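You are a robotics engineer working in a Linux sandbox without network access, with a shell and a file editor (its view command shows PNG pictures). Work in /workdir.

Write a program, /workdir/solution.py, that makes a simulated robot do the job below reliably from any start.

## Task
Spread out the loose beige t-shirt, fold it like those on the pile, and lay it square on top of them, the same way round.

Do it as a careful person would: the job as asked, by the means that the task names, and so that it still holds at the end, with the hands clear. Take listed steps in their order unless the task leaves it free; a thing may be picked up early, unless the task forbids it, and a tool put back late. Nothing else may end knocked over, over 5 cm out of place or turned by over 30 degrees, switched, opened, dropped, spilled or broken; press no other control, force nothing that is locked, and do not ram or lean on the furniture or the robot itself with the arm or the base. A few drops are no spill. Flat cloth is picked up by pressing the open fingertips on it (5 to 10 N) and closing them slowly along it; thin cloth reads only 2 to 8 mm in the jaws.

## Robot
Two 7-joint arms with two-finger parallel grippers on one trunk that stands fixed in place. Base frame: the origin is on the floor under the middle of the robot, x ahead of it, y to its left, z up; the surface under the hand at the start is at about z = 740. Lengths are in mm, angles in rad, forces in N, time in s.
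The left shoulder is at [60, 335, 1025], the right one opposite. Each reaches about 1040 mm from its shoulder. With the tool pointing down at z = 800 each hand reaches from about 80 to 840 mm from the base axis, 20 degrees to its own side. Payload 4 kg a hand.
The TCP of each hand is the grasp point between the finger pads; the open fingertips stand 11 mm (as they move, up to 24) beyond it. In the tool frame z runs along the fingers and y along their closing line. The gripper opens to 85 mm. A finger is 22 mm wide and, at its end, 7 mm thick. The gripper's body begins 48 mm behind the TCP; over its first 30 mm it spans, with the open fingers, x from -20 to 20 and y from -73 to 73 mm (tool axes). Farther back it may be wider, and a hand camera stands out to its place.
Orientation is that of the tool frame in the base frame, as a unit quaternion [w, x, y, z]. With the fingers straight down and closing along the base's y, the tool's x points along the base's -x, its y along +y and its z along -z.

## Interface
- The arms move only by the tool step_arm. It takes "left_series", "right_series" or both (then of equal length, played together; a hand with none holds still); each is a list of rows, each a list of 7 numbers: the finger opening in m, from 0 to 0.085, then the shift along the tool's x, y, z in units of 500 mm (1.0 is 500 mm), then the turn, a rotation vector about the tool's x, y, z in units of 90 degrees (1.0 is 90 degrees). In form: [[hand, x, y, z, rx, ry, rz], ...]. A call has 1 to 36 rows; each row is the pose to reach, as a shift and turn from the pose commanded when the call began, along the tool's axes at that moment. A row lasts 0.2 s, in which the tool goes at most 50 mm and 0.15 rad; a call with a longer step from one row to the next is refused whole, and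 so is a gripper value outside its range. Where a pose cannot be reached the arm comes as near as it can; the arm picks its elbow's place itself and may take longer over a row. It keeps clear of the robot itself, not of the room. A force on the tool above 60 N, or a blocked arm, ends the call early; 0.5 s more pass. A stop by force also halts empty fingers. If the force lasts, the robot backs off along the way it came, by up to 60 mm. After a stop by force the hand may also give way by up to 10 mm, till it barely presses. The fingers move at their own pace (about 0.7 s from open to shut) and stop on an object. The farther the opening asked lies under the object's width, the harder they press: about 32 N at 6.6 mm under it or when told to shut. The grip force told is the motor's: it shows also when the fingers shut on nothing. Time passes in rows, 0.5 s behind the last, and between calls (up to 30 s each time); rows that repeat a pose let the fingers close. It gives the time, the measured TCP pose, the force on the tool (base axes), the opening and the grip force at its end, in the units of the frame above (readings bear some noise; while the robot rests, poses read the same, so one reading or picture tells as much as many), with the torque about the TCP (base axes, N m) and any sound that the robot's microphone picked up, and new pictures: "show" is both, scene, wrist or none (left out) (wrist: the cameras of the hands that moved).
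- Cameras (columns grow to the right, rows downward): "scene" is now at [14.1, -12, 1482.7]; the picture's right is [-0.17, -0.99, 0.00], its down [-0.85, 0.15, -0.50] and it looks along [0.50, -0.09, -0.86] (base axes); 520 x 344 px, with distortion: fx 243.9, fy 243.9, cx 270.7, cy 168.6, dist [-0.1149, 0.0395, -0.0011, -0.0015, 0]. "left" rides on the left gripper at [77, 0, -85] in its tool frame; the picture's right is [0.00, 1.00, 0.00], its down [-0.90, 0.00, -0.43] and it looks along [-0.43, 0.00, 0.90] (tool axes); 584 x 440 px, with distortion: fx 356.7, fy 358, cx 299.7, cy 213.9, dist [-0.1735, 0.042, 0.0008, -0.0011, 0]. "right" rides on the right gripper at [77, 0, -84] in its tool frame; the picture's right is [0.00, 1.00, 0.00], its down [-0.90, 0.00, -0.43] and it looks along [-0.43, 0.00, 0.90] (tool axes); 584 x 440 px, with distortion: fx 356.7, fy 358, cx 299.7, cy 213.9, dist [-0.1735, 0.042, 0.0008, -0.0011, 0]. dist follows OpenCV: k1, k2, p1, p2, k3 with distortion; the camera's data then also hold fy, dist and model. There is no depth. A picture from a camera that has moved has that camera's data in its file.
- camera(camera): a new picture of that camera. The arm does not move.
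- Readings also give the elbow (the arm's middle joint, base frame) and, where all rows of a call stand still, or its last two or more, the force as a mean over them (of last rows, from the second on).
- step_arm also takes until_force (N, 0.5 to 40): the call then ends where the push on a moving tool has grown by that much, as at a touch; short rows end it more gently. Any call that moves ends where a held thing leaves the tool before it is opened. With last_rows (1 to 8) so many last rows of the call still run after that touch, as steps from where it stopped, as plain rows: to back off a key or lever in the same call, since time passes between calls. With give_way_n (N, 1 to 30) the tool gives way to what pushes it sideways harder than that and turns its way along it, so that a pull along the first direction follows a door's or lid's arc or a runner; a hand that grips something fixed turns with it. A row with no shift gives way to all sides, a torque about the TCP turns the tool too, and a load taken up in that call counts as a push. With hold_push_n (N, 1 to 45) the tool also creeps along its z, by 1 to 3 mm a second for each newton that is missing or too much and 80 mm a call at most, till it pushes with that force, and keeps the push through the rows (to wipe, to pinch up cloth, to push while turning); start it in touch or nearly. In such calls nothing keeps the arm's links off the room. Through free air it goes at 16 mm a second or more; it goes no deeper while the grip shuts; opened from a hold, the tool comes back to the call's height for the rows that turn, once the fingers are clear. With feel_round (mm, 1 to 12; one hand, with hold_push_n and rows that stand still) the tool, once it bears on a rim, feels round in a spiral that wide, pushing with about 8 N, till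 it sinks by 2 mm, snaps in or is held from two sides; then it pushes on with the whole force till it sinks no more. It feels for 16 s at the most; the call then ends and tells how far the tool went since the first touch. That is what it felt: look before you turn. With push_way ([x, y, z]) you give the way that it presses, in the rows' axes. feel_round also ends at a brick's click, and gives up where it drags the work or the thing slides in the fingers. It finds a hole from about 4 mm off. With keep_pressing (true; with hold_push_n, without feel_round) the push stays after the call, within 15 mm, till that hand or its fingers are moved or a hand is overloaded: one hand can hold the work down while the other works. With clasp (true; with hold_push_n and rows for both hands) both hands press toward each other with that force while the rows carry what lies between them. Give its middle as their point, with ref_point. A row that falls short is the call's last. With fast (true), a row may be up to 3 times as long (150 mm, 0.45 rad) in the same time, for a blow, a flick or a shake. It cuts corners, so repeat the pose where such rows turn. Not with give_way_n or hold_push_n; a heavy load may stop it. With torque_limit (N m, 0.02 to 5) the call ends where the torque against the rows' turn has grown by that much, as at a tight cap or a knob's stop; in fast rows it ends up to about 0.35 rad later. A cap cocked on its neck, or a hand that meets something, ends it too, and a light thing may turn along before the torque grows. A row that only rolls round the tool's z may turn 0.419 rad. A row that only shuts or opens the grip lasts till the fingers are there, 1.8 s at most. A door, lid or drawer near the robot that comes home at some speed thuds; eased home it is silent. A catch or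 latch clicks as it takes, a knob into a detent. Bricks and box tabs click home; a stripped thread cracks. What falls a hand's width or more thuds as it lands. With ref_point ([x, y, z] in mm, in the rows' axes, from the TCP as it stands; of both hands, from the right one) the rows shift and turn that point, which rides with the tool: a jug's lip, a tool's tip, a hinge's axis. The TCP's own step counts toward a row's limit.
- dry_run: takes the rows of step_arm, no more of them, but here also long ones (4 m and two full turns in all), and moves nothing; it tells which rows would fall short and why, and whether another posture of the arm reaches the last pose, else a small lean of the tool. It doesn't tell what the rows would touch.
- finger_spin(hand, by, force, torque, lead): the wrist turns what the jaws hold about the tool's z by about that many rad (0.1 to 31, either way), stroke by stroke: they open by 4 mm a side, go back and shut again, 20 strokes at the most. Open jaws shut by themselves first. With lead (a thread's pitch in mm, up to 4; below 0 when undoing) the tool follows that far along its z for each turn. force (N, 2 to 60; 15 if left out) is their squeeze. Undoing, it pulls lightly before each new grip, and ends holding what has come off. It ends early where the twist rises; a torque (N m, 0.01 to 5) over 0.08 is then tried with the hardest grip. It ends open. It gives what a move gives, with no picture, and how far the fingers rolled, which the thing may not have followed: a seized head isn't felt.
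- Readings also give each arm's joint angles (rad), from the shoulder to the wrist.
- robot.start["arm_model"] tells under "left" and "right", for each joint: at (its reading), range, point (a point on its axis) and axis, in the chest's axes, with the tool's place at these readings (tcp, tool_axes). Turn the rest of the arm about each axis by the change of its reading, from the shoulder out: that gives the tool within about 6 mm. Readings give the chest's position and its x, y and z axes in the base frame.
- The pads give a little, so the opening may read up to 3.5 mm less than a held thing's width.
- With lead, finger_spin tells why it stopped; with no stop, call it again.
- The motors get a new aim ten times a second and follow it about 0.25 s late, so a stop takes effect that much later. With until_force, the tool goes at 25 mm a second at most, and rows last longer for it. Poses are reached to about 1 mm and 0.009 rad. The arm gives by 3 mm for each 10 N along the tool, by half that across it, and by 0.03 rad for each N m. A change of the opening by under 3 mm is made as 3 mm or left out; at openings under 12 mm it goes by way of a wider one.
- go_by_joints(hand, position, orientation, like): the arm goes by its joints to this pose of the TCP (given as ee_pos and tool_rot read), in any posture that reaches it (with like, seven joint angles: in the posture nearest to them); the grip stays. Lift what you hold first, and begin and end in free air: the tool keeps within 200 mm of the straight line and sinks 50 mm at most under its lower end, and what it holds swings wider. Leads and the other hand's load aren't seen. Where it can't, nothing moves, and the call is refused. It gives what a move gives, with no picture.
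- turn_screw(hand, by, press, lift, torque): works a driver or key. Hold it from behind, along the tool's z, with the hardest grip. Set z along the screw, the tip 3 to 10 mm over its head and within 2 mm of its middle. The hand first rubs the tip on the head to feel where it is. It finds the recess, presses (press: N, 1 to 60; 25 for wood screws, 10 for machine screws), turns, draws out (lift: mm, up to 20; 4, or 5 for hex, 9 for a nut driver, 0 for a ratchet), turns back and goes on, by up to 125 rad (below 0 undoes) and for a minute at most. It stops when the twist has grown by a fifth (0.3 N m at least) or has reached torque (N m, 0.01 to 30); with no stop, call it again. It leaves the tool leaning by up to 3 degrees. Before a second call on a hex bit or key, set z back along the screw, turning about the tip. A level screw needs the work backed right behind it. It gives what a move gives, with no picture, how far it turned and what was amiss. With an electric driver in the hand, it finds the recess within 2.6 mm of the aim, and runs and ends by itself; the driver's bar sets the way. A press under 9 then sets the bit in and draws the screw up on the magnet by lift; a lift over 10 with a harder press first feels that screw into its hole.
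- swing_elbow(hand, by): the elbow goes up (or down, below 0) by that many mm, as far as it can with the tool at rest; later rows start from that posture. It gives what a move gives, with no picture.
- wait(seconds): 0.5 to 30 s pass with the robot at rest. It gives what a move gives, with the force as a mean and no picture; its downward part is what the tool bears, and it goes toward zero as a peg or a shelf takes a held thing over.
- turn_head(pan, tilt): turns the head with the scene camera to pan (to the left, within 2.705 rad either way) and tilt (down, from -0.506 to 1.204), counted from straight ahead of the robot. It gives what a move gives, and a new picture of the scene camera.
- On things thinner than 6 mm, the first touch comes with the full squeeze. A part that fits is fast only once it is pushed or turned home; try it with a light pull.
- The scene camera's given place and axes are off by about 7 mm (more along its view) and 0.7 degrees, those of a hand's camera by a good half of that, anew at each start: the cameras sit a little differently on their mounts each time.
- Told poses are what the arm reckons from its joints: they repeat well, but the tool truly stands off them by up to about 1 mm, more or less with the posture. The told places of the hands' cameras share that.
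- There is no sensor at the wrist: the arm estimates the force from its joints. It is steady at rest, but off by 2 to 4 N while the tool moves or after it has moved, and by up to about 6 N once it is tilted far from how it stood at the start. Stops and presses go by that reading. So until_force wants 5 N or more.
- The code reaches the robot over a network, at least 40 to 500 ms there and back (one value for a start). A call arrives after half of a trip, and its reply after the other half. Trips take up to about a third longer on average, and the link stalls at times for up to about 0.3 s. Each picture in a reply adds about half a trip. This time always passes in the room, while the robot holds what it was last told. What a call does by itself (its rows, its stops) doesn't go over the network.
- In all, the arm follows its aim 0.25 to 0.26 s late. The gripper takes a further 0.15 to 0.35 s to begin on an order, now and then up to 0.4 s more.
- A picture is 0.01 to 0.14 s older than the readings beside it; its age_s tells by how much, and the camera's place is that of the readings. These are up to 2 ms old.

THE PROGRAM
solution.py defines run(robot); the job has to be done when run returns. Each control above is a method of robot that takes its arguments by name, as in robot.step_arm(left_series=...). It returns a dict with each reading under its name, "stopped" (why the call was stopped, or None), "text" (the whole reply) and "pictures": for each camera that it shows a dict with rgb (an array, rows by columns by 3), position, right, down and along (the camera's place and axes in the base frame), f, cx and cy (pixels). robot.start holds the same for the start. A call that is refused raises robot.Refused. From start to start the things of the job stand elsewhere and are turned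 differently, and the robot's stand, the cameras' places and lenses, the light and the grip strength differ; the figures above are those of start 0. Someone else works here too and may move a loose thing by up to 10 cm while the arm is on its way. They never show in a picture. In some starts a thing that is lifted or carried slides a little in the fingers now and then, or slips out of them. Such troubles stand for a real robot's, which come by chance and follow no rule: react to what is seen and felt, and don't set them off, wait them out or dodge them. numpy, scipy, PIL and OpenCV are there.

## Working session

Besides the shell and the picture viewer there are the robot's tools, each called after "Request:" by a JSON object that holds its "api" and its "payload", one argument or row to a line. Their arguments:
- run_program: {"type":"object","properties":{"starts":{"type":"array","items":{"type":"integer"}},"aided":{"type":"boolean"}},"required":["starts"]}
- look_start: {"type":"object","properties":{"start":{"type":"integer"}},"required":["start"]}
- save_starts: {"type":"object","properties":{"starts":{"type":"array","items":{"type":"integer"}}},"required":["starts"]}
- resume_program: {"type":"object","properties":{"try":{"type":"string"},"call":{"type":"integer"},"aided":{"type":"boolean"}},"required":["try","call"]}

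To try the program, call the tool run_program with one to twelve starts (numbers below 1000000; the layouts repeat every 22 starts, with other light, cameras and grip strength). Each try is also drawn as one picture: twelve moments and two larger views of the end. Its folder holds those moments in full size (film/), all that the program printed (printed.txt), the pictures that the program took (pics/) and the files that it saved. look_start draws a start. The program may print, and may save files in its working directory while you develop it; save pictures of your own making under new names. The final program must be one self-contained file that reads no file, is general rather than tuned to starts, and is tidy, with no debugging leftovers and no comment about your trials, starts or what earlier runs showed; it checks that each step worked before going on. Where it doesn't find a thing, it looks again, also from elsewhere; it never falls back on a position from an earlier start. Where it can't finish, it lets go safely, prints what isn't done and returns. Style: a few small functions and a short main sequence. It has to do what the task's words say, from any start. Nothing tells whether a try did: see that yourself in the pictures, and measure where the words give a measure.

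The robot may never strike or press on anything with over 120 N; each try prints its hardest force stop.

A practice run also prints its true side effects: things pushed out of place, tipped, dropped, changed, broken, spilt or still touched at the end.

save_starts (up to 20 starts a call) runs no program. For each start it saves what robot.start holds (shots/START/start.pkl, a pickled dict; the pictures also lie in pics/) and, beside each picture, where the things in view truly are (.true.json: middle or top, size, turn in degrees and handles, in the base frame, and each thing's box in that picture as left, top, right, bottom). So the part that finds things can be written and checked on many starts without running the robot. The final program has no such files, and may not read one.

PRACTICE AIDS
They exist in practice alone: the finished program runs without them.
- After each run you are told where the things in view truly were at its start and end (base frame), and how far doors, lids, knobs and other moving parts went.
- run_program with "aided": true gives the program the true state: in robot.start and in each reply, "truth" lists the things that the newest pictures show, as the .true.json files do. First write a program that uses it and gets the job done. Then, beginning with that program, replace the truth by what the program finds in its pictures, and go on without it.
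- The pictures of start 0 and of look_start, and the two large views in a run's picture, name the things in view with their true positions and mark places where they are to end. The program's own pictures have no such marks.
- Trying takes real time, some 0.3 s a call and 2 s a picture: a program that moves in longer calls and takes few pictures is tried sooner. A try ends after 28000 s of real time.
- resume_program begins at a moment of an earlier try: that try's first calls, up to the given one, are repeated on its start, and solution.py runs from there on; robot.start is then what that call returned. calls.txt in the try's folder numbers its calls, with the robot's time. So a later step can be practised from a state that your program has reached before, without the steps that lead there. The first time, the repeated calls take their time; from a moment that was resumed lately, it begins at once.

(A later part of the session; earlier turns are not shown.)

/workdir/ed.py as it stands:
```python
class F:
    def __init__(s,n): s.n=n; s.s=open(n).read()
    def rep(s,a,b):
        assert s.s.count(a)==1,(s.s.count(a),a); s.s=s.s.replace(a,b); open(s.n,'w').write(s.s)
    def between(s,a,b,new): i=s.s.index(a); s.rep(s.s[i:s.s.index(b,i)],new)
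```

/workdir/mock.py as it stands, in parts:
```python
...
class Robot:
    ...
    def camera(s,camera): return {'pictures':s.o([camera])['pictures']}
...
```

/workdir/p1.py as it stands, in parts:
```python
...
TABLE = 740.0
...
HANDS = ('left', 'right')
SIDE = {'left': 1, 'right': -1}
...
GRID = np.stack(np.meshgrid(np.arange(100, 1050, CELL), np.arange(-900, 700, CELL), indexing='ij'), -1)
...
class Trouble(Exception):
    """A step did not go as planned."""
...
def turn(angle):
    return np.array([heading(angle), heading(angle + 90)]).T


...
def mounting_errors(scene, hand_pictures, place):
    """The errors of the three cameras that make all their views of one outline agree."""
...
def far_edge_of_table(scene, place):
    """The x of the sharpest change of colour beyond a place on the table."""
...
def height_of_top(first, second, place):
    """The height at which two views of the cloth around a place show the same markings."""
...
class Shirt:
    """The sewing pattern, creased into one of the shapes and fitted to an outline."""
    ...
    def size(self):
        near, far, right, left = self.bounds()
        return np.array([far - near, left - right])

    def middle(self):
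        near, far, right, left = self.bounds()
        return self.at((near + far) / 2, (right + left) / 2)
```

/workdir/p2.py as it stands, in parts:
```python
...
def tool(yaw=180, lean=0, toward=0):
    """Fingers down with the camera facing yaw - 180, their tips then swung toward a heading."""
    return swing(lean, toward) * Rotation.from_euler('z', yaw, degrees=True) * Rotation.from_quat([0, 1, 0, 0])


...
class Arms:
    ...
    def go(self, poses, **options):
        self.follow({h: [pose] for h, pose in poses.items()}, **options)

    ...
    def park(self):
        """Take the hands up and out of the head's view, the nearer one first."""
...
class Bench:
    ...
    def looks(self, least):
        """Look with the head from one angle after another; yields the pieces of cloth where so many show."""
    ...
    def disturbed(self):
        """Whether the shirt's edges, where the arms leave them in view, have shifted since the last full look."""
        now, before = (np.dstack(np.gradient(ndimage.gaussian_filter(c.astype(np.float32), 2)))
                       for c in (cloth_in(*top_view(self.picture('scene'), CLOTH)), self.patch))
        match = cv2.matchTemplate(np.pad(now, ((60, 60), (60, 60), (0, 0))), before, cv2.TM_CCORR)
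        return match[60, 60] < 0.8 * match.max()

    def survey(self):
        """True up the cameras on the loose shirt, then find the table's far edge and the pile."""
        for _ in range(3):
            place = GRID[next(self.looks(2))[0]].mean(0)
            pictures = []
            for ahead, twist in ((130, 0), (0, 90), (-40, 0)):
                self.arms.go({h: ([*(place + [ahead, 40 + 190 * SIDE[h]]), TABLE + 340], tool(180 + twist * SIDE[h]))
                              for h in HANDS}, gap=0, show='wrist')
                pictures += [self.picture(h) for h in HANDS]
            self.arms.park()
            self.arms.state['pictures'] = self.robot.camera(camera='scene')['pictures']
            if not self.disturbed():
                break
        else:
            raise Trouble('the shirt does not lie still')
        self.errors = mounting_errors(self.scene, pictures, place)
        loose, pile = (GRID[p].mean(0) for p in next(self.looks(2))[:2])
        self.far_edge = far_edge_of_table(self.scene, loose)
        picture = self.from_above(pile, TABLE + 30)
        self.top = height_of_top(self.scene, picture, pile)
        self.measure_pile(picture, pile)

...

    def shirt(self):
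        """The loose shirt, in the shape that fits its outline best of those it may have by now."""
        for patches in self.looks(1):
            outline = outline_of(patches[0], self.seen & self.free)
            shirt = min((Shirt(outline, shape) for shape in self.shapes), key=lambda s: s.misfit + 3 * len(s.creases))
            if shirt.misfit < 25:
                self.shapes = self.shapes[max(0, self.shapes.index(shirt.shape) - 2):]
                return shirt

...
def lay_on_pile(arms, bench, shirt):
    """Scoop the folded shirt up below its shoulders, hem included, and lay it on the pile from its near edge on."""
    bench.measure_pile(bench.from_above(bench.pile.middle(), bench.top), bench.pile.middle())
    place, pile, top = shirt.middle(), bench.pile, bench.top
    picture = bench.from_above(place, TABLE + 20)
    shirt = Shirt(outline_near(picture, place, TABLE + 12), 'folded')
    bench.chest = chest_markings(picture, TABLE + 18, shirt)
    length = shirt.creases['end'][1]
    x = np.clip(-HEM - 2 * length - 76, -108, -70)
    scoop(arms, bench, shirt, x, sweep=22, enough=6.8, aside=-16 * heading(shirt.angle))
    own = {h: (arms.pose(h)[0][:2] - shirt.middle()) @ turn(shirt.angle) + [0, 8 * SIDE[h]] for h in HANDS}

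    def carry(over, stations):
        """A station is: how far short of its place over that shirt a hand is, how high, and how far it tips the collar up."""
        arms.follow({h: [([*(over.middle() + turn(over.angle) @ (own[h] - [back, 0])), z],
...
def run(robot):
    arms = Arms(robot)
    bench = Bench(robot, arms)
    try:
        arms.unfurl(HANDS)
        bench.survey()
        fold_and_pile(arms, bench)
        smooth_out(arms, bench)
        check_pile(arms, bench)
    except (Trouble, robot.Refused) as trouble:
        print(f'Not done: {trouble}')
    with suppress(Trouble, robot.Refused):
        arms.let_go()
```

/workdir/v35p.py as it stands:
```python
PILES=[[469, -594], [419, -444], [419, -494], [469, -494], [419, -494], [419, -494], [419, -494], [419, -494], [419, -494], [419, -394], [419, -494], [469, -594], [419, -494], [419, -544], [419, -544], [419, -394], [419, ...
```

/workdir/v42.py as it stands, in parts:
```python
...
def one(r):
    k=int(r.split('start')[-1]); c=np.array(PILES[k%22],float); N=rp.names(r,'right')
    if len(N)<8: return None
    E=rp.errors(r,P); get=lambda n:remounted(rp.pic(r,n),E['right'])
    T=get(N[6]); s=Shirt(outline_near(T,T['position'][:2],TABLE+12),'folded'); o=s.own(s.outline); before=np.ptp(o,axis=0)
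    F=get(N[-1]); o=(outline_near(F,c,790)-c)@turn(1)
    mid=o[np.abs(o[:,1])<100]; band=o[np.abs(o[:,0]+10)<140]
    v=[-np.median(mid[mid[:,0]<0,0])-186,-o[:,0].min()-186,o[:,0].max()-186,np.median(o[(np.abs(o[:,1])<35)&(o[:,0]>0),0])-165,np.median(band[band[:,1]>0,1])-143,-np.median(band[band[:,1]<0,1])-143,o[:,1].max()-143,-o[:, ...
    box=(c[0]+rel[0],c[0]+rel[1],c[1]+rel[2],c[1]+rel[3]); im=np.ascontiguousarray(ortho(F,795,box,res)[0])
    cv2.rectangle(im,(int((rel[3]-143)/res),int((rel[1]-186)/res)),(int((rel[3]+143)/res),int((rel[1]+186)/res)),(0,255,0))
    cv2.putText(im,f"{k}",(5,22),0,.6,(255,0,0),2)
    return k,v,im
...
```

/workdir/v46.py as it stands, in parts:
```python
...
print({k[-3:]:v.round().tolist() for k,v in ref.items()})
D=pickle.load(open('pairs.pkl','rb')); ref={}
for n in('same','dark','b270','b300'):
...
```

View /workdir/pics/s.png

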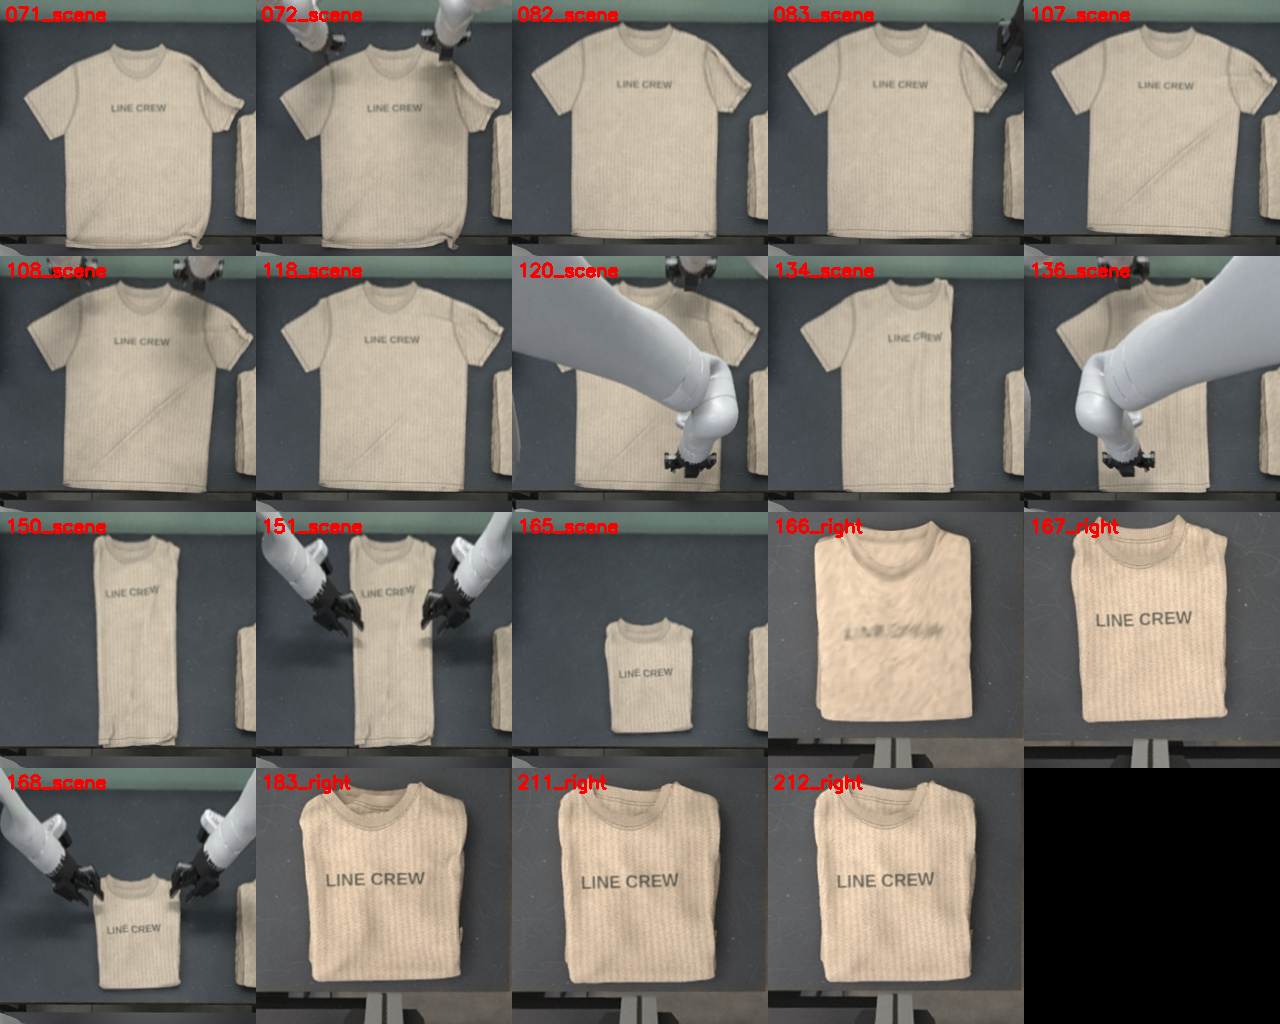

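```bash
cd /workdir && python - <<'EOF'
import pickle,numpy as np,p1
D=pickle.load(open('pairs.pkl','rb')); print('misfit shirt',np.round(sorted({d['shirt'].misfit for d in D})[-5:],1),'pile',np.round(sorted({d['pileS'].misfit for d in D})[-5:],1))
from ed import F
f=F('p2.py')
f.between('    def survey(self):','    def shirt(self):','''    def true_up_cameras(self):
        """Make all cameras agree on the loose shirt's outline; if they can't, the hands look from another height."""
        for height in (340, 380, 310):
            place = GRID[next(self.looks(2))[0]].mean(0)
            pictures = []
            for ahead, twist in ((130, 0), (0, 90), (-40, 0)):
                self.arms.go({h: ([*(place + [ahead, 40 + 190 * SIDE[h]]), TABLE + height], tool(180 + twist * SIDE[h]))
                              for h in HANDS}, gap=0, show='wrist')
                pictures += [self.picture(h) for h in HANDS]
            self.arms.park()
            self.arms.state['pictures'] = self.robot.camera(camera='scene')['pictures']
            if not self.disturbed():
                with suppress(Trouble):
                    self.errors = mounting_errors(self.scene, pictures, place)
                    return
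        raise Trouble('the cameras get no steady view of the shirt')

    def survey(self):
        """Find the table's far edge and the pile."""
        loose, pile = (GRID[p].mean(0) for p in next(self.looks(2))[:2])
        self.far_edge = far_edge_of_table(self.scene, loose)
        self.top = height_of_top(self.scene, self.from_above(pile, TABLE + 30), pile)
        self.measure_pile(pile)

    def from_above(self, place, z):
        self.arms.go({'right': ([*(place - [62, 0]), z + 500], tool(180, 15))}, gap=0, show='wrist')
        return self.picture('right')

    def folded_shirt(self, place, z):
        """A folded shirt with its edges at height z, and its picture; the hand looks from up to three places."""
        for aside in ([0, 0], [40, 50], [-20, -50]):
            picture = self.from_above(place + aside, z + 7)
            with suppress(Trouble):
                shirt = Shirt(outline_near(picture, place, z), 'folded')
                if shirt.misfit < 15:
                    return shirt, picture
        raise Trouble('a folded shirt is not to be made out')

    def measure_pile(self, place):
        self.pile, _ = self.folded_shirt(place, self.top - 6)
        own = (GRID - self.pile.middle()) @ turn(self.pile.angle)
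        self.free = (np.abs(own - [15, -25]) > self.pile.size() / 2 + 40).any(-1)

''')
f.between("    bench.measure_pile(bench.from_above(","    bench.chest =",'''    bench.measure_pile(bench.pile.middle())
    pile, top = bench.pile, bench.top
    shirt, picture = bench.folded_shirt(shirt.middle(), TABLE + 12)
''')
f.rep("        bench.survey()\n","        bench.true_up_cameras()\n        bench.survey()\n")
EOF
cat p1.py p2.py dbg.py > solution.py; python mock.py; grep -c . /tmp/m/log.txt; grep -n "CRASH\|Error" /tmp/m/log.txt; grep SEE /tmp/m/log.txt | cut -c1-150; tail -3 /tmp/m/log.txt | cut -c1-100
# the same with failures injected into the first looks
cat >> solution.py <<'EOF'
_on=outline_near; _c=[0]
def outline_near(*a):
    _c[0]+=1
    if _c[0] in (2,10,11): raise Trouble('injected')
    return _on(*a)
EOF
sed 's/\[sc(A,.head.)\]\*3/[sc(A,"head")]*4/' mock.py > mock2.py; python mock2.py; grep -n "CRASH\|Error" /tmp/m/log.txt; grep -c "true_up" /tmp/m/log.txt; grep "survey" /tmp/m/log.txt | cut -c1-130; tail -1 /tmp/m/log.txt | cut -c1-60
cat p1.py p2.py > solution.py; diff p2_050.py p2.py; python -m pyflakes solution.py 2>&1 | head; awk 'length>130' solution.py | wc -l; grep -n "#" solution.py | grep -v "# ---"
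```

```text
misfit shirt [3.6 3.6 3.6 3.6 4.6] pile [2.7 2.7 2.8 2.8 2.8]
203
SEE heaped 4.1 [613.5  18.8] 0.5 {'hem': 333, 'sleeve': 171} far 900.0 top 768.0 pile [ 424.  -498.8] [357.6 296.9] 0.0
SEE heaped 4.8 [821.4   5.3] -1.3 {'hem': 331, 'sleeve': 185} far 900.0 top 768.0 pile [ 424.  -498.8] [357.6 296.9] 0.0
SEE hem up 8.0 [826.4  -1.4] 2.8 {'hem': 326} far 900.0 top 768.0 pile [ 424.  -498.8] [357.6 296.9] 0.0
SEE flat 7.2 [813.  -19.6] 0.6 {'end': 631} far 900.0 top 768.0 pile [ 424.  -498.8] [357.6 296.9] 0.0
SEE flat 6.5 [839.8 -12.9] 1.1 {'end': 660} far 900.0 top 768.0 pile [ 424.  -498.8] [357.6 296.9] 0.0
SEE left folded 4.4 [840.7  -8.1] 0.5 {'left': 131, 'end': 661} far 900.0 top 768.0 pile [ 424.  -498.8] [357.6 296.9] 0.0
SEE strip 5.6 [840.3  -7.6] 0.8 {'left': 128, 'right': 143, 'end': 665} far 900.0 top 768.0 pile [ 424.  -498.8] [357.6 296.9] 0.0
SEE folded 4.3 [639.8  -6.3] 0.5 {'left': 134, 'right': 160, 'end': 344} far 900.0 top 768.0 pile [ 424.  -498.8] [357.6 296.9] 0.0
[194] let_go.release.shift t=312.0 real=0 l:[560, 480, 1120] F[0, 0, 0] g30.0 J[0, 0, 0, 0] r:[362, 
[195] let_go.park t=314.2 real=0 l:[560, 480, 1120] F[0, 0, 0] g30.0 J[0, 0, 0, 0] r:[560, -480, 112
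[196] let_go.park.unfurl t=314.2 real=0 l:[560, 480, 1120] F[0, 0, 0] g30.0 J[0, 0, 0, 0] r:[560, -4
16
[21] survey.looks t=26.4 real=0 l:[560, 480, 1120] F[0, 0, 0] g0 J[0, 0, 0, 0] r:[560, -480, 1120] F[0, 0, 0] g0 J[0, 0, 0, 0] 
[22] survey.from_above t=28.2 real=0 l:[560, 480, 1120] F[0, 0, 0] g0 J[0, 0, 0, 0] r:[362, -516, 1270] F[0, 0, 0] g0 J[0, 0, 0, 0
[23] survey.measure_pile.folded_shirt.from_above t=29.0 real=0 l:[560, 480, 1120] F[0, 0, 0] g0 J[0, 0, 0, 0] r:[362, -516, 1269] 
[24] survey.measure_pile.folded_shirt.from_above t=30.0 real=0 l:[560, 480, 1120] F[0, 0, 0] g0 J[0, 0, 0, 0] r:[402, -466, 1269] 
[25] survey.measure_pile.folded_shirt.from_above t=31.2 real=0 l:[560, 480, 1120] F[0, 0, 0] g0 J[0, 0, 0, 0] r:[342, -566, 1269] 
[207] let_go.park.unfurl t=330.0 real=0 l:[560, 480, 1120] F
233,235c233,235
<     def survey(self):
<         """True up the cameras on the loose shirt, then find the table's far edge and the pile."""
<         for _ in range(3):
---
>     def true_up_cameras(self):
>         """Make all cameras agree on the loose shirt's outline; if they can't, the hands look from another height."""
>         for height in (340, 380, 310):
239c239
<                 self.arms.go({h: ([*(place + [ahead, 40 + 190 * SIDE[h]]), TABLE + 340], tool(180 + twist * SIDE[h]))
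---
>                 self.arms.go({h: ([*(place + [ahead, 40 + 190 * SIDE[h]]), TABLE + height], tool(180 + twist * SIDE[h]))
245,248c245,251
<                 break
<         else:
<             raise Trouble('the shirt does not lie still')
<         self.errors = mounting_errors(self.scene, pictures, place)
---
>                 with suppress(Trouble):
>                     self.errors = mounting_errors(self.scene, pictures, place)
>                     return
>         raise Trouble('the cameras get no steady view of the shirt')
> 
>     def survey(self):
>         """Find the table's far edge and the pile."""
251,253c254,255
<         picture = self.from_above(pile, TABLE + 30)
<         self.top = height_of_top(self.scene, picture, pile)
<         self.measure_pile(picture, pile)
---
>         self.top = height_of_top(self.scene, self.from_above(pile, TABLE + 30), pile)
>         self.measure_pile(pile)
259,263c261,274
<     def measure_pile(self, picture, place):
<         self.pile = Shirt(outline_near(picture, place, self.top - 6), 'folded')
<         if self.pile.misfit > 12:
<             raise Trouble('the pile is not to be made out')
<         self.free = (np.abs((GRID - self.pile.middle()) @ turn(self.pile.angle) - [15, -25]) > self.pile.size() / 2 + 40).any(-1)
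---
>     def folded_shirt(self, place, z):
>         """A folded shirt with its edges at height z, and its picture; the hand looks from up to three places."""
>         for aside in ([0, 0], [40, 50], [-20, -50]):
>             picture = self.from_above(place + aside, z + 7)
>             with suppress(Trouble):
>                 shirt = Shirt(outline_near(picture, place, z), 'folded')
>                 if shirt.misfit < 15:
>                     return shirt, picture
>         raise Trouble('a folded shirt is not to be made out')
> 
>     def measure_pile(self, place):
>         self.pile, _ = self.folded_shirt(place, self.top - 6)
>         own = (GRID - self.pile.middle()) @ turn(self.pile.angle)
>         self.free = (np.abs(own - [15, -25]) > self.pile.size() / 2 + 40).any(-1)
410,413c421,423
<     bench.measure_pile(bench.from_above(bench.pile.middle(), bench.top), bench.pile.middle())
<     place, pile, top = shirt.middle(), bench.pile, bench.top
<     picture = bench.from_above(place, TABLE + 20)
<     shirt = Shirt(outline_near(picture, place, TABLE + 12), 'folded')
---
>     bench.measure_pile(bench.pile.middle())
>     pile, top = bench.pile, bench.top
>     shirt, picture = bench.folded_shirt(shirt.middle(), TABLE + 12)
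509a520
>         bench.true_up_cameras()
python3.13: No module named pyflakes
0
16:CLOTH = TABLE + 6                 # height of the outline of a shirt that lies on the table
21:CELL = 2.0                        # pictures are redrawn from above on this grid
29:# A crease is (heading of its normal, distance from the neck). What lies beyond a stray crease is
30:# turned over on top; what lies beyond any other is out of sight.
88:        seen &= y < np.clip(np.abs(x) - 0.08, 0.08, 0.3)          # the shut fingers hide the rest
440:            except Trouble:                   # a fold that slips through the closing fingers ends the call
642:    right[0] = min(right[0], bench.far_edge - 40)                  # keep the hand off the wall
```

```bash
cd /workdir && cat p1.py p2.py > solution.py && cp solution.py final_051.py && sed -i 's/T=get(N\[6\])/T=get(N[7])/' v42.py && grep -c "open(\|pickle\|truth" solution.py
```

```text
0
```

Request:
{"api": "run_program", "payload": {
  "starts": [254,255,256,257,258,259,260,261,262,263,264,265]
}}

```text
start 254: the program ran to its end; ended at 435 s after 157 calls; force stops 0; side effects: none; picture: runs/051_start254/film.png
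truly, at the start (base frame, mm): beige t-shirt middle [475.0, 16.0, 745.0], its own corners (two of the hem, then the upper outer ends) [[498.0, 350.0, 748.0], [719.0, -95.0, 742.0], [436.0, -146.0, 752.0], [543.0, 337.0, 741.0]], the middle of its top edge [663.0, -29.0, 742.0], 54% lying open; folded beige t-shirt middle [419.0, -494.0, 769.0], turned -89.0 degrees; folded beige t-shirt middle [436.0, -489.0, 749.0], turned -91.0 degrees
truly, at the end (base frame, mm): beige t-shirt middle [399.0, -493.0, 792.0], its own corners (two of the hem, then the upper outer ends) [[527.0, -427.0, 781.0], [513.0, -523.0, 792.0], [489.0, -422.0, 800.0], [466.0, -550.0, 797.0]], the middle of its top edge [583.0, -488.0, 781.0], 29% lying open; folded beige t-shirt middle [419.0, -494.0, 769.0], turned -89.0 degrees; blue laundry tote middle [695.0, 550.0, 782.0], turned 0.0 degrees; folded beige t-shirt middle [436.0, -489.0, 749.0], turned -91.0 degrees

start 255: the program ran to its end; ended at 408 s after 157 calls; force stops 0; side effects: none; picture: runs/051_start255/film.png
truly, at the start (base frame, mm): beige t-shirt middle [508.0, -30.0, 745.0], its own corners (two of the hem, then the upper outer ends) [[510.0, 305.0, 748.0], [758.0, -125.0, 742.0], [480.0, -194.0, 752.0], [556.0, 295.0, 741.0]], the middle of its top edge [699.0, -63.0, 742.0], 54% lying open; folded beige t-shirt middle [419.0, -544.0, 769.0], turned -89.0 degrees; folded beige t-shirt middle [436.0, -539.0, 749.0], turned -91.0 degrees
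truly, at the end (base frame, mm): beige t-shirt middle [403.0, -542.0, 792.0], its own corners (two of the hem, then the upper outer ends) [[528.0, -477.0, 781.0], [505.0, -597.0, 782.0], [489.0, -476.0, 801.0], [471.0, -590.0, 794.0]], the middle of its top edge [585.0, -542.0, 781.0], 29% lying open; blue laundry tote middle [695.0, 500.0, 782.0], turned 0.0 degrees; folded beige t-shirt middle [419.0, -544.0, 769.0], turned -89.0 degrees; folded beige t-shirt middle [436.0, -539.0, 749.0], turned -91.0 degrees

start 256: the program ran to its end; ended at 405 s after 157 calls; force stops 0; side effects: none; picture: runs/051_start256/film.png
truly, at the start (base frame, mm): beige t-shirt middle [476.0, -42.0, 745.0], its own corners (two of the hem, then the upper outer ends) [[471.0, 292.0, 748.0], [728.0, -133.0, 742.0], [451.0, -207.0, 752.0], [517.0, 283.0, 741.0]], the middle of its top edge [667.0, -72.0, 742.0], 54% lying open; folded beige t-shirt middle [419.0, -544.0, 769.0], turned -89.0 degrees; folded beige t-shirt middle [436.0, -539.0, 749.0], turned -91.0 degrees; blue laundry tote middle [695.0, 500.0, 782.0], turned 0.0 degrees
truly, at the end (base frame, mm): beige t-shirt middle [407.0, -547.0, 793.0], its own corners (two of the hem, then the upper outer ends) [[525.0, -489.0, 783.0], [518.0, -605.0, 786.0], [497.0, -498.0, 807.0], [475.0, -601.0, 792.0]], the middle of its top edge [576.0, -560.0, 781.0], 28% lying open; blue laundry tote middle [695.0, 500.0, 782.0], turned 0.0 degrees; folded beige t-shirt middle [419.0, -544.0, 769.0], turned -89.0 degrees; folded beige t-shirt middle [436.0, -539.0, 749.0], turned -91.0 degrees

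start 257: the program ran to its end; ended at 426 s after 164 calls; force stops 0; side effects: none; picture: runs/051_start257/film.png
truly, at the start (base frame, mm): beige t-shirt middle [480.0, 132.0, 745.0], its own corners (two of the hem, then the upper outer ends) [[422.0, 461.0, 748.0], [744.0, 83.0, 742.0], [483.0, -35.0, 752.0], [469.0, 459.0, 741.0]], the middle of its top edge [674.0, 134.0, 742.0], 54% lying open; blue laundry tote middle [695.0, 650.0, 782.0], turned 0.0 degrees; folded beige t-shirt middle [419.0, -394.0, 769.0], turned -89.0 degrees; folded beige t-shirt middle [436.0, -389.0, 749.0], turned -91.0 degrees
truly, at the end (base frame, mm): beige t-shirt middle [404.0, -392.0, 792.0], its own corners (two of the hem, then the upper outer ends) [[503.0, -284.0, 789.0], [524.0, -449.0, 781.0], [503.0, -342.0, 790.0], [462.0, -444.0, 804.0]], the middle of its top edge [559.0, -395.0, 781.0], 27% lying open; folded beige t-shirt middle [419.0, -394.0, 769.0], turned -89.0 degrees; folded beige t-shirt middle [436.0, -389.0, 749.0], turned -91.0 degrees; blue laundry tote middle [695.0, 650.0, 782.0], turned 0.0 degrees

start 258: the program ran to its end; ended at 378 s after 157 calls; force stops 0; side effects: none; picture: runs/051_start258/film.png
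truly, at the start (base frame, mm): beige t-shirt middle [432.0, 19.0, 745.0], its own corners (two of the hem, then the upper outer ends) [[444.0, 353.0, 748.0], [679.0, -84.0, 742.0], [398.0, -145.0, 752.0], [489.0, 341.0, 741.0]], the middle of its top edge [621.0, -20.0, 742.0], 54% lying open; folded beige t-shirt middle [419.0, -494.0, 769.0], turned -89.0 degrees; folded beige t-shirt middle [436.0, -489.0, 749.0], turned -91.0 degrees; blue laundry tote middle [695.0, 550.0, 782.0], turned 0.0 degrees
truly, at the end (base frame, mm): beige t-shirt middle [404.0, -496.0, 793.0], its own corners (two of the hem, then the upper outer ends) [[526.0, -435.0, 781.0], [518.0, -555.0, 784.0], [456.0, -443.0, 798.0], [472.0, -551.0, 791.0]], the middle of its top edge [584.0, -500.0, 781.0], 29% lying open; folded beige t-shirt middle [419.0, -494.0, 769.0], turned -89.0 degrees; blue laundry tote middle [695.0, 550.0, 782.0], turned 0.0 degrees; folded beige t-shirt middle [436.0, -489.0, 749.0], turned -91.0 degrees

start 259: the program ran to its end; ended at 377 s after 157 calls; force stops 0; side effects: none; picture: runs/051_start259/film.png
truly, at the start (base frame, mm): beige t-shirt middle [500.0, 26.0, 745.0], its own corners (two of the hem, then the upper outer ends) [[517.0, 360.0, 748.0], [746.0, -80.0, 742.0], [465.0, -137.0, 752.0], [562.0, 348.0, 741.0]], the middle of its top edge [689.0, -16.0, 742.0], 54% lying open; folded beige t-shirt middle [419.0, -494.0, 769.0], turned -89.0 degrees; folded beige t-shirt middle [436.0, -489.0, 749.0], turned -91.0 degrees
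truly, at the end (base frame, mm): beige t-shirt middle [401.0, -500.0, 791.0], its own corners (two of the hem, then the upper outer ends) [[516.0, -404.0, 783.0], [521.0, -559.0, 790.0], [487.0, -438.0, 790.0], [480.0, -542.0, 789.0]], the middle of its top edge [583.0, -502.0, 781.0], 29% lying open; folded beige t-shirt middle [419.0, -494.0, 769.0], turned -89.0 degrees; blue laundry tote middle [695.0, 550.0, 782.0], turned 0.0 degrees; folded beige t-shirt middle [436.0, -489.0, 749.0], turned -91.0 degrees

start 260: the program ran to its end; ended at 405 s after 165 calls; force stops 0; side effects: none; picture: runs/051_start260/film.png
truly, at the start (base frame, mm): beige t-shirt middle [490.0, -95.0, 745.0], its own corners (two of the hem, then the upper outer ends) [[515.0, 238.0, 748.0], [733.0, -208.0, 742.0], [450.0, -258.0, 752.0], [560.0, 225.0, 741.0]], the middle of its top edge [678.0, -142.0, 742.0], 54% lying open; folded beige t-shirt middle [469.0, -594.0, 769.0], turned -89.0 degrees; folded beige t-shirt middle [486.0, -589.0, 749.0], turned -91.0 degrees
truly, at the end (base frame, mm): beige t-shirt middle [458.0, -595.0, 792.0], its own corners (two of the hem, then the upper outer ends) [[588.0, -532.0, 783.0], [563.0, -648.0, 788.0], [550.0, -530.0, 797.0], [517.0, -648.0, 799.0]], the middle of its top edge [639.0, -600.0, 781.0], 28% lying open; folded beige t-shirt middle [469.0, -594.0, 769.0], turned -89.0 degrees; folded beige t-shirt middle [486.0, -589.0, 749.0], turned -91.0 degrees; blue laundry tote middle [745.0, 450.0, 782.0], turned 0.0 degrees

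start 261: the program ran to its end; ended at 408 s after 157 calls; force stops 0; side effects: none; picture: runs/051_start261/film.png
truly, at the start (base frame, mm): beige t-shirt middle [446.0, 62.0, 745.0], its own corners (two of the hem, then the upper outer ends) [[457.0, 396.0, 748.0], [693.0, -40.0, 742.0], [413.0, -102.0, 752.0], [502.0, 385.0, 741.0]], the middle of its top edge [635.0, 23.0, 742.0], 54% lying open; folded beige t-shirt middle [419.0, -494.0, 769.0], turned -89.0 degrees; folded beige t-shirt middle [436.0, -489.0, 749.0], turned -91.0 degrees
truly, at the end (base frame, mm): beige t-shirt middle [407.0, -497.0, 793.0], its own corners (two of the hem, then the upper outer ends) [[516.0, -419.0, 781.0], [521.0, -540.0, 786.0], [500.0, -440.0, 804.0], [474.0, -540.0, 799.0]], the middle of its top edge [582.0, -493.0, 781.0], 28% lying open; folded beige t-shirt middle [419.0, -494.0, 769.0], turned -89.0 degrees; blue laundry tote middle [695.0, 550.0, 782.0], turned 0.0 degrees; folded beige t-shirt middle [436.0, -489.0, 749.0], turned -91.0 degrees

start 262: the program ran to its end; ended at 444 s after 164 calls; force stops 0; side effects: none; picture: runs/051_start262/film.png
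truly, at the start (base frame, mm): beige t-shirt middle [491.0, -41.0, 745.0], its own corners (two of the hem, then the upper outer ends) [[486.0, 293.0, 748.0], [743.0, -131.0, 742.0], [466.0, -206.0, 752.0], [532.0, 284.0, 741.0]], the middle of its top edge [682.0, -70.0, 742.0], 54% lying open; folded beige t-shirt middle [419.0, -544.0, 769.0], turned -89.0 degrees; folded beige t-shirt middle [436.0, -539.0, 749.0], turned -91.0 degrees
truly, at the end (base frame, mm): beige t-shirt middle [405.0, -550.0, 791.0], its own corners (two of the hem, then the upper outer ends) [[524.0, -500.0, 782.0], [517.0, -611.0, 787.0], [475.0, -501.0, 796.0], [478.0, -601.0, 790.0]], the middle of its top edge [589.0, -550.0, 781.0], 30% lying open; blue laundry tote middle [695.0, 500.0, 782.0], turned 0.0 degrees; folded beige t-shirt middle [419.0, -544.0, 769.0], turned -89.0 degrees; folded beige t-shirt middle [436.0, -539.0, 749.0], turned -91.0 degrees

start 263: the program ran to its end; ended at 398 s after 157 calls; force stops 0; side effects: none; picture: runs/051_start263/film.png
truly, at the start (base frame, mm): beige t-shirt middle [448.0, 28.0, 745.0], its own corners (two of the hem, then the upper outer ends) [[490.0, 359.0, 748.0], [685.0, -97.0, 742.0], [400.0, -133.0, 752.0], [534.0, 344.0, 741.0]], the middle of its top edge [633.0, -29.0, 742.0], 54% lying open
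truly, at the end (base frame, mm): beige t-shirt middle [403.0, -494.0, 793.0], its own corners (two of the hem, then the upper outer ends) [[523.0, -431.0, 781.0], [515.0, -539.0, 785.0], [490.0, -446.0, 803.0], [468.0, -556.0, 794.0]], the middle of its top edge [574.0, -473.0, 781.0], 28% lying open; folded beige t-shirt middle [419.0, -494.0, 769.0], turned -89.0 degrees; blue laundry tote middle [695.0, 550.0, 782.0], turned 0.0 degrees; folded beige t-shirt middle [436.0, -489.0, 749.0], turned -91.0 degrees

start 264: the program ran to its end; ended at 463 s after 180 calls; force stops 1, the hardest at 60 N; side effects: none; picture: runs/051_start264/film.png
truly, at the start (base frame, mm): beige t-shirt middle [467.0, -50.0, 745.0], its own corners (two of the hem, then the upper outer ends) [[486.0, 284.0, 748.0], [712.0, -157.0, 742.0], [431.0, -213.0, 752.0], [531.0, 272.0, 741.0]], the middle of its top edge [656.0, -93.0, 742.0], 54% lying open; folded beige t-shirt middle [469.0, -594.0, 769.0], turned -89.0 degrees; folded beige t-shirt middle [486.0, -589.0, 749.0], turned -91.0 degrees
truly, at the end (base frame, mm): beige t-shirt middle [460.0, -596.0, 792.0], its own corners (two of the hem, then the upper outer ends) [[572.0, -547.0, 791.0], [571.0, -644.0, 784.0], [539.0, -533.0, 794.0], [535.0, -645.0, 798.0]], the middle of its top edge [634.0, -584.0, 781.0], 29% lying open; folded beige t-shirt middle [469.0, -594.0, 769.0], turned -89.0 degrees; folded beige t-shirt middle [486.0, -589.0, 749.0], turned -91.0 degrees; blue laundry tote middle [745.0, 450.0, 782.0], turned 0.0 degrees
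slide: stopped in row 5 (left hand): the force on the tool passed its limit at 60 N (the readings are from after the stop); the commanded pose is now the measured one; looking again

start 265: the program ran to its end; ended at 649 s after 216 calls; force stops 0; side effects: none; picture: runs/051_start265/film.png
truly, at the start (base frame, mm): beige t-shirt middle [452.0, 79.0, 745.0], its own corners (two of the hem, then the upper outer ends) [[456.0, 414.0, 748.0], [702.0, -18.0, 742.0], [423.0, -85.0, 752.0], [502.0, 403.0, 741.0]], the middle of its top edge [643.0, 45.0, 742.0], 54% lying open; folded beige t-shirt middle [419.0, -444.0, 769.0], turned -89.0 degrees; folded beige t-shirt middle [436.0, -439.0, 749.0], turned -91.0 degrees; blue laundry tote middle [695.0, 600.0, 782.0], turned 0.0 degrees
truly, at the end (base frame, mm): beige t-shirt middle [270.0, -85.0, 770.0], its own corners (two of the hem, then the upper outer ends) [[352.0, -4.0, 743.0], [343.0, -117.0, 757.0], [315.0, -49.0, 759.0], [276.0, -132.0, 801.0]], the middle of its top edge [386.0, -92.0, 742.0], 16% lying open; folded beige t-shirt middle [419.0, -444.0, 769.0], turned -89.0 degrees; folded beige t-shirt middle [436.0, -439.0, 749.0], turned -91.0 degrees; blue laundry tote middle [695.0, 600.0, 782.0], turned 0.0 degrees
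lay_on_pile: a hand fell short of its goal; looking again
lay_on_pile: stopped in row 3 (left hand): the arm was blocked (forearm on the robot's body); the commanded pose is now the measured one; looking again
lay_on_pile: stopped in row 2 (left hand): the arm was blocked (forearm on the robot's body); the commanded pose is now the measured one; looking again
lay_on_pile: stopped in row 3 (left hand): the arm was blocked (forearm on the robot's body); the commanded pose is now the measured one; looking again
lay_on_pile: stopped in row 1 (left hand): the arm was blocked (forearm on the robot's body); the commanded pose is now the measured one; looking again
lay_on_pile: stopped in row 2 (left hand): the arm was blocked (forearm on the robot's body); the commanded pose is now the measured one; looking again
lay_on_pile: stopped in row 3 (left hand): the arm was blocked (forearm on the robot's body); the commanded pose is now the measured one; looking again
lay_on_pile: stopped in row 2 (left hand): the arm was blocked (forearm on the robot's body); the commanded pose is now the measured one; looking again
lay_on_pile: stopped in row 3 (left hand): the arm was blocked (forearm on the robot's body); the commanded pose is now the measured one; looking again
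Not done: the shirt is still on the table (folded)
```

```bash
cd /workdir; python v42.py 51 2>/dev/null; cat runs/051*/printed.txt
```

```text
254 near  nan (max    3) peak    4 neck    0 | left   -3 right  -10 | max l    4 r   -4 | size  379  286  table  378  282
255 near  nan (max   -1) peak    2 neck    1 | left    1 right  -10 | max l    8 r   -1 | size  373  293  table  372  288
256 near  nan (max   -1) peak   -4 neck   -6 | left   -2 right   -9 | max l   -1 r    2 | size  367  287  table  371  286
257 near  nan (max   -5) peak   -8 neck   -6 | left    4 right   -3 | max l   11 r    3 | size  359  300  table  381  294
258 near  nan (max    1) peak   -2 neck   -2 | left    1 right   -4 | max l    4 r    3 | size  371  293  table  369  292
259 near  nan (max   -1) peak    0 neck   -2 | left   -3 right   -3 | max l    3 r    2 | size  371  291  table  374  286
260 near  nan (max   -1) peak    2 neck    4 | left    0 right   -7 | max l    2 r    4 | size  373  292  table  371  284
261 near  nan (max   -3) peak    2 neck   -2 | left   -5 right   -5 | max l    2 r    3 | size  371  291  table  373  284
262 near  nan (max    1) peak    2 neck    4 | left   -4 right    4 | max l   -1 r   10 | size  376  295  table  380  292
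263 near  nan (max    1) peak   -8 neck   -8 | left    3 right   -9 | max l   13 r    2 | size  365  302  table  373  289
264 near  nan (max   -5) peak    6 neck    2 | left   -3 right   -5 | max l    5 r    4 | size  373  295  table  374  291
265 near   -7 (max   -5) peak  -75 neck  nan | left   13 right  -19 | max l   19 r  -15 | size  292  290  table  369  293
median [ nan  -1.   1.  nan  -1.  -6.   4.   3. 371. 292. 373. 289.]
slide: stopped in row 5 (left hand): the force on the tool passed its limit at 60 N (the readings are from after the stop); the commanded pose is now the measured one; looking again
lay_on_pile: a hand fell short of its goal; looking again
lay_on_pile: stopped in row 3 (left hand): the arm was blocked (forearm on the robot's body); the commanded pose is now the measured one; looking again
lay_on_pile: stopped in row 2 (left hand): the arm was blocked (forearm on the robot's body); the commanded pose is now the measured one; looking again
lay_on_pile: stopped in row 3 (left hand): the arm was blocked (forearm on the robot's body); the commanded pose is now the measured one; looking again
lay_on_pile: stopped in row 1 (left hand): the arm was blocked (forearm on the robot's body); the commanded pose is now the measured one; looking again
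lay_on_pile: stopped in row 2 (left hand): the arm was blocked (forearm on the robot's body); the commanded pose is now the measured one; looking again
lay_on_pile: stopped in row 3 (left hand): the arm was blocked (forearm on the robot's body); the commanded pose is now the measured one; looking again
lay_on_pile: stopped in row 2 (left hand): the arm was blocked (forearm on the robot's body); the commanded pose is now the measured one; looking again
lay_on_pile: stopped in row 3 (left hand): the arm was blocked (forearm on the robot's body); the commanded pose is now the measured one; looking again
Not done: the shirt is still on the table (folded)
```

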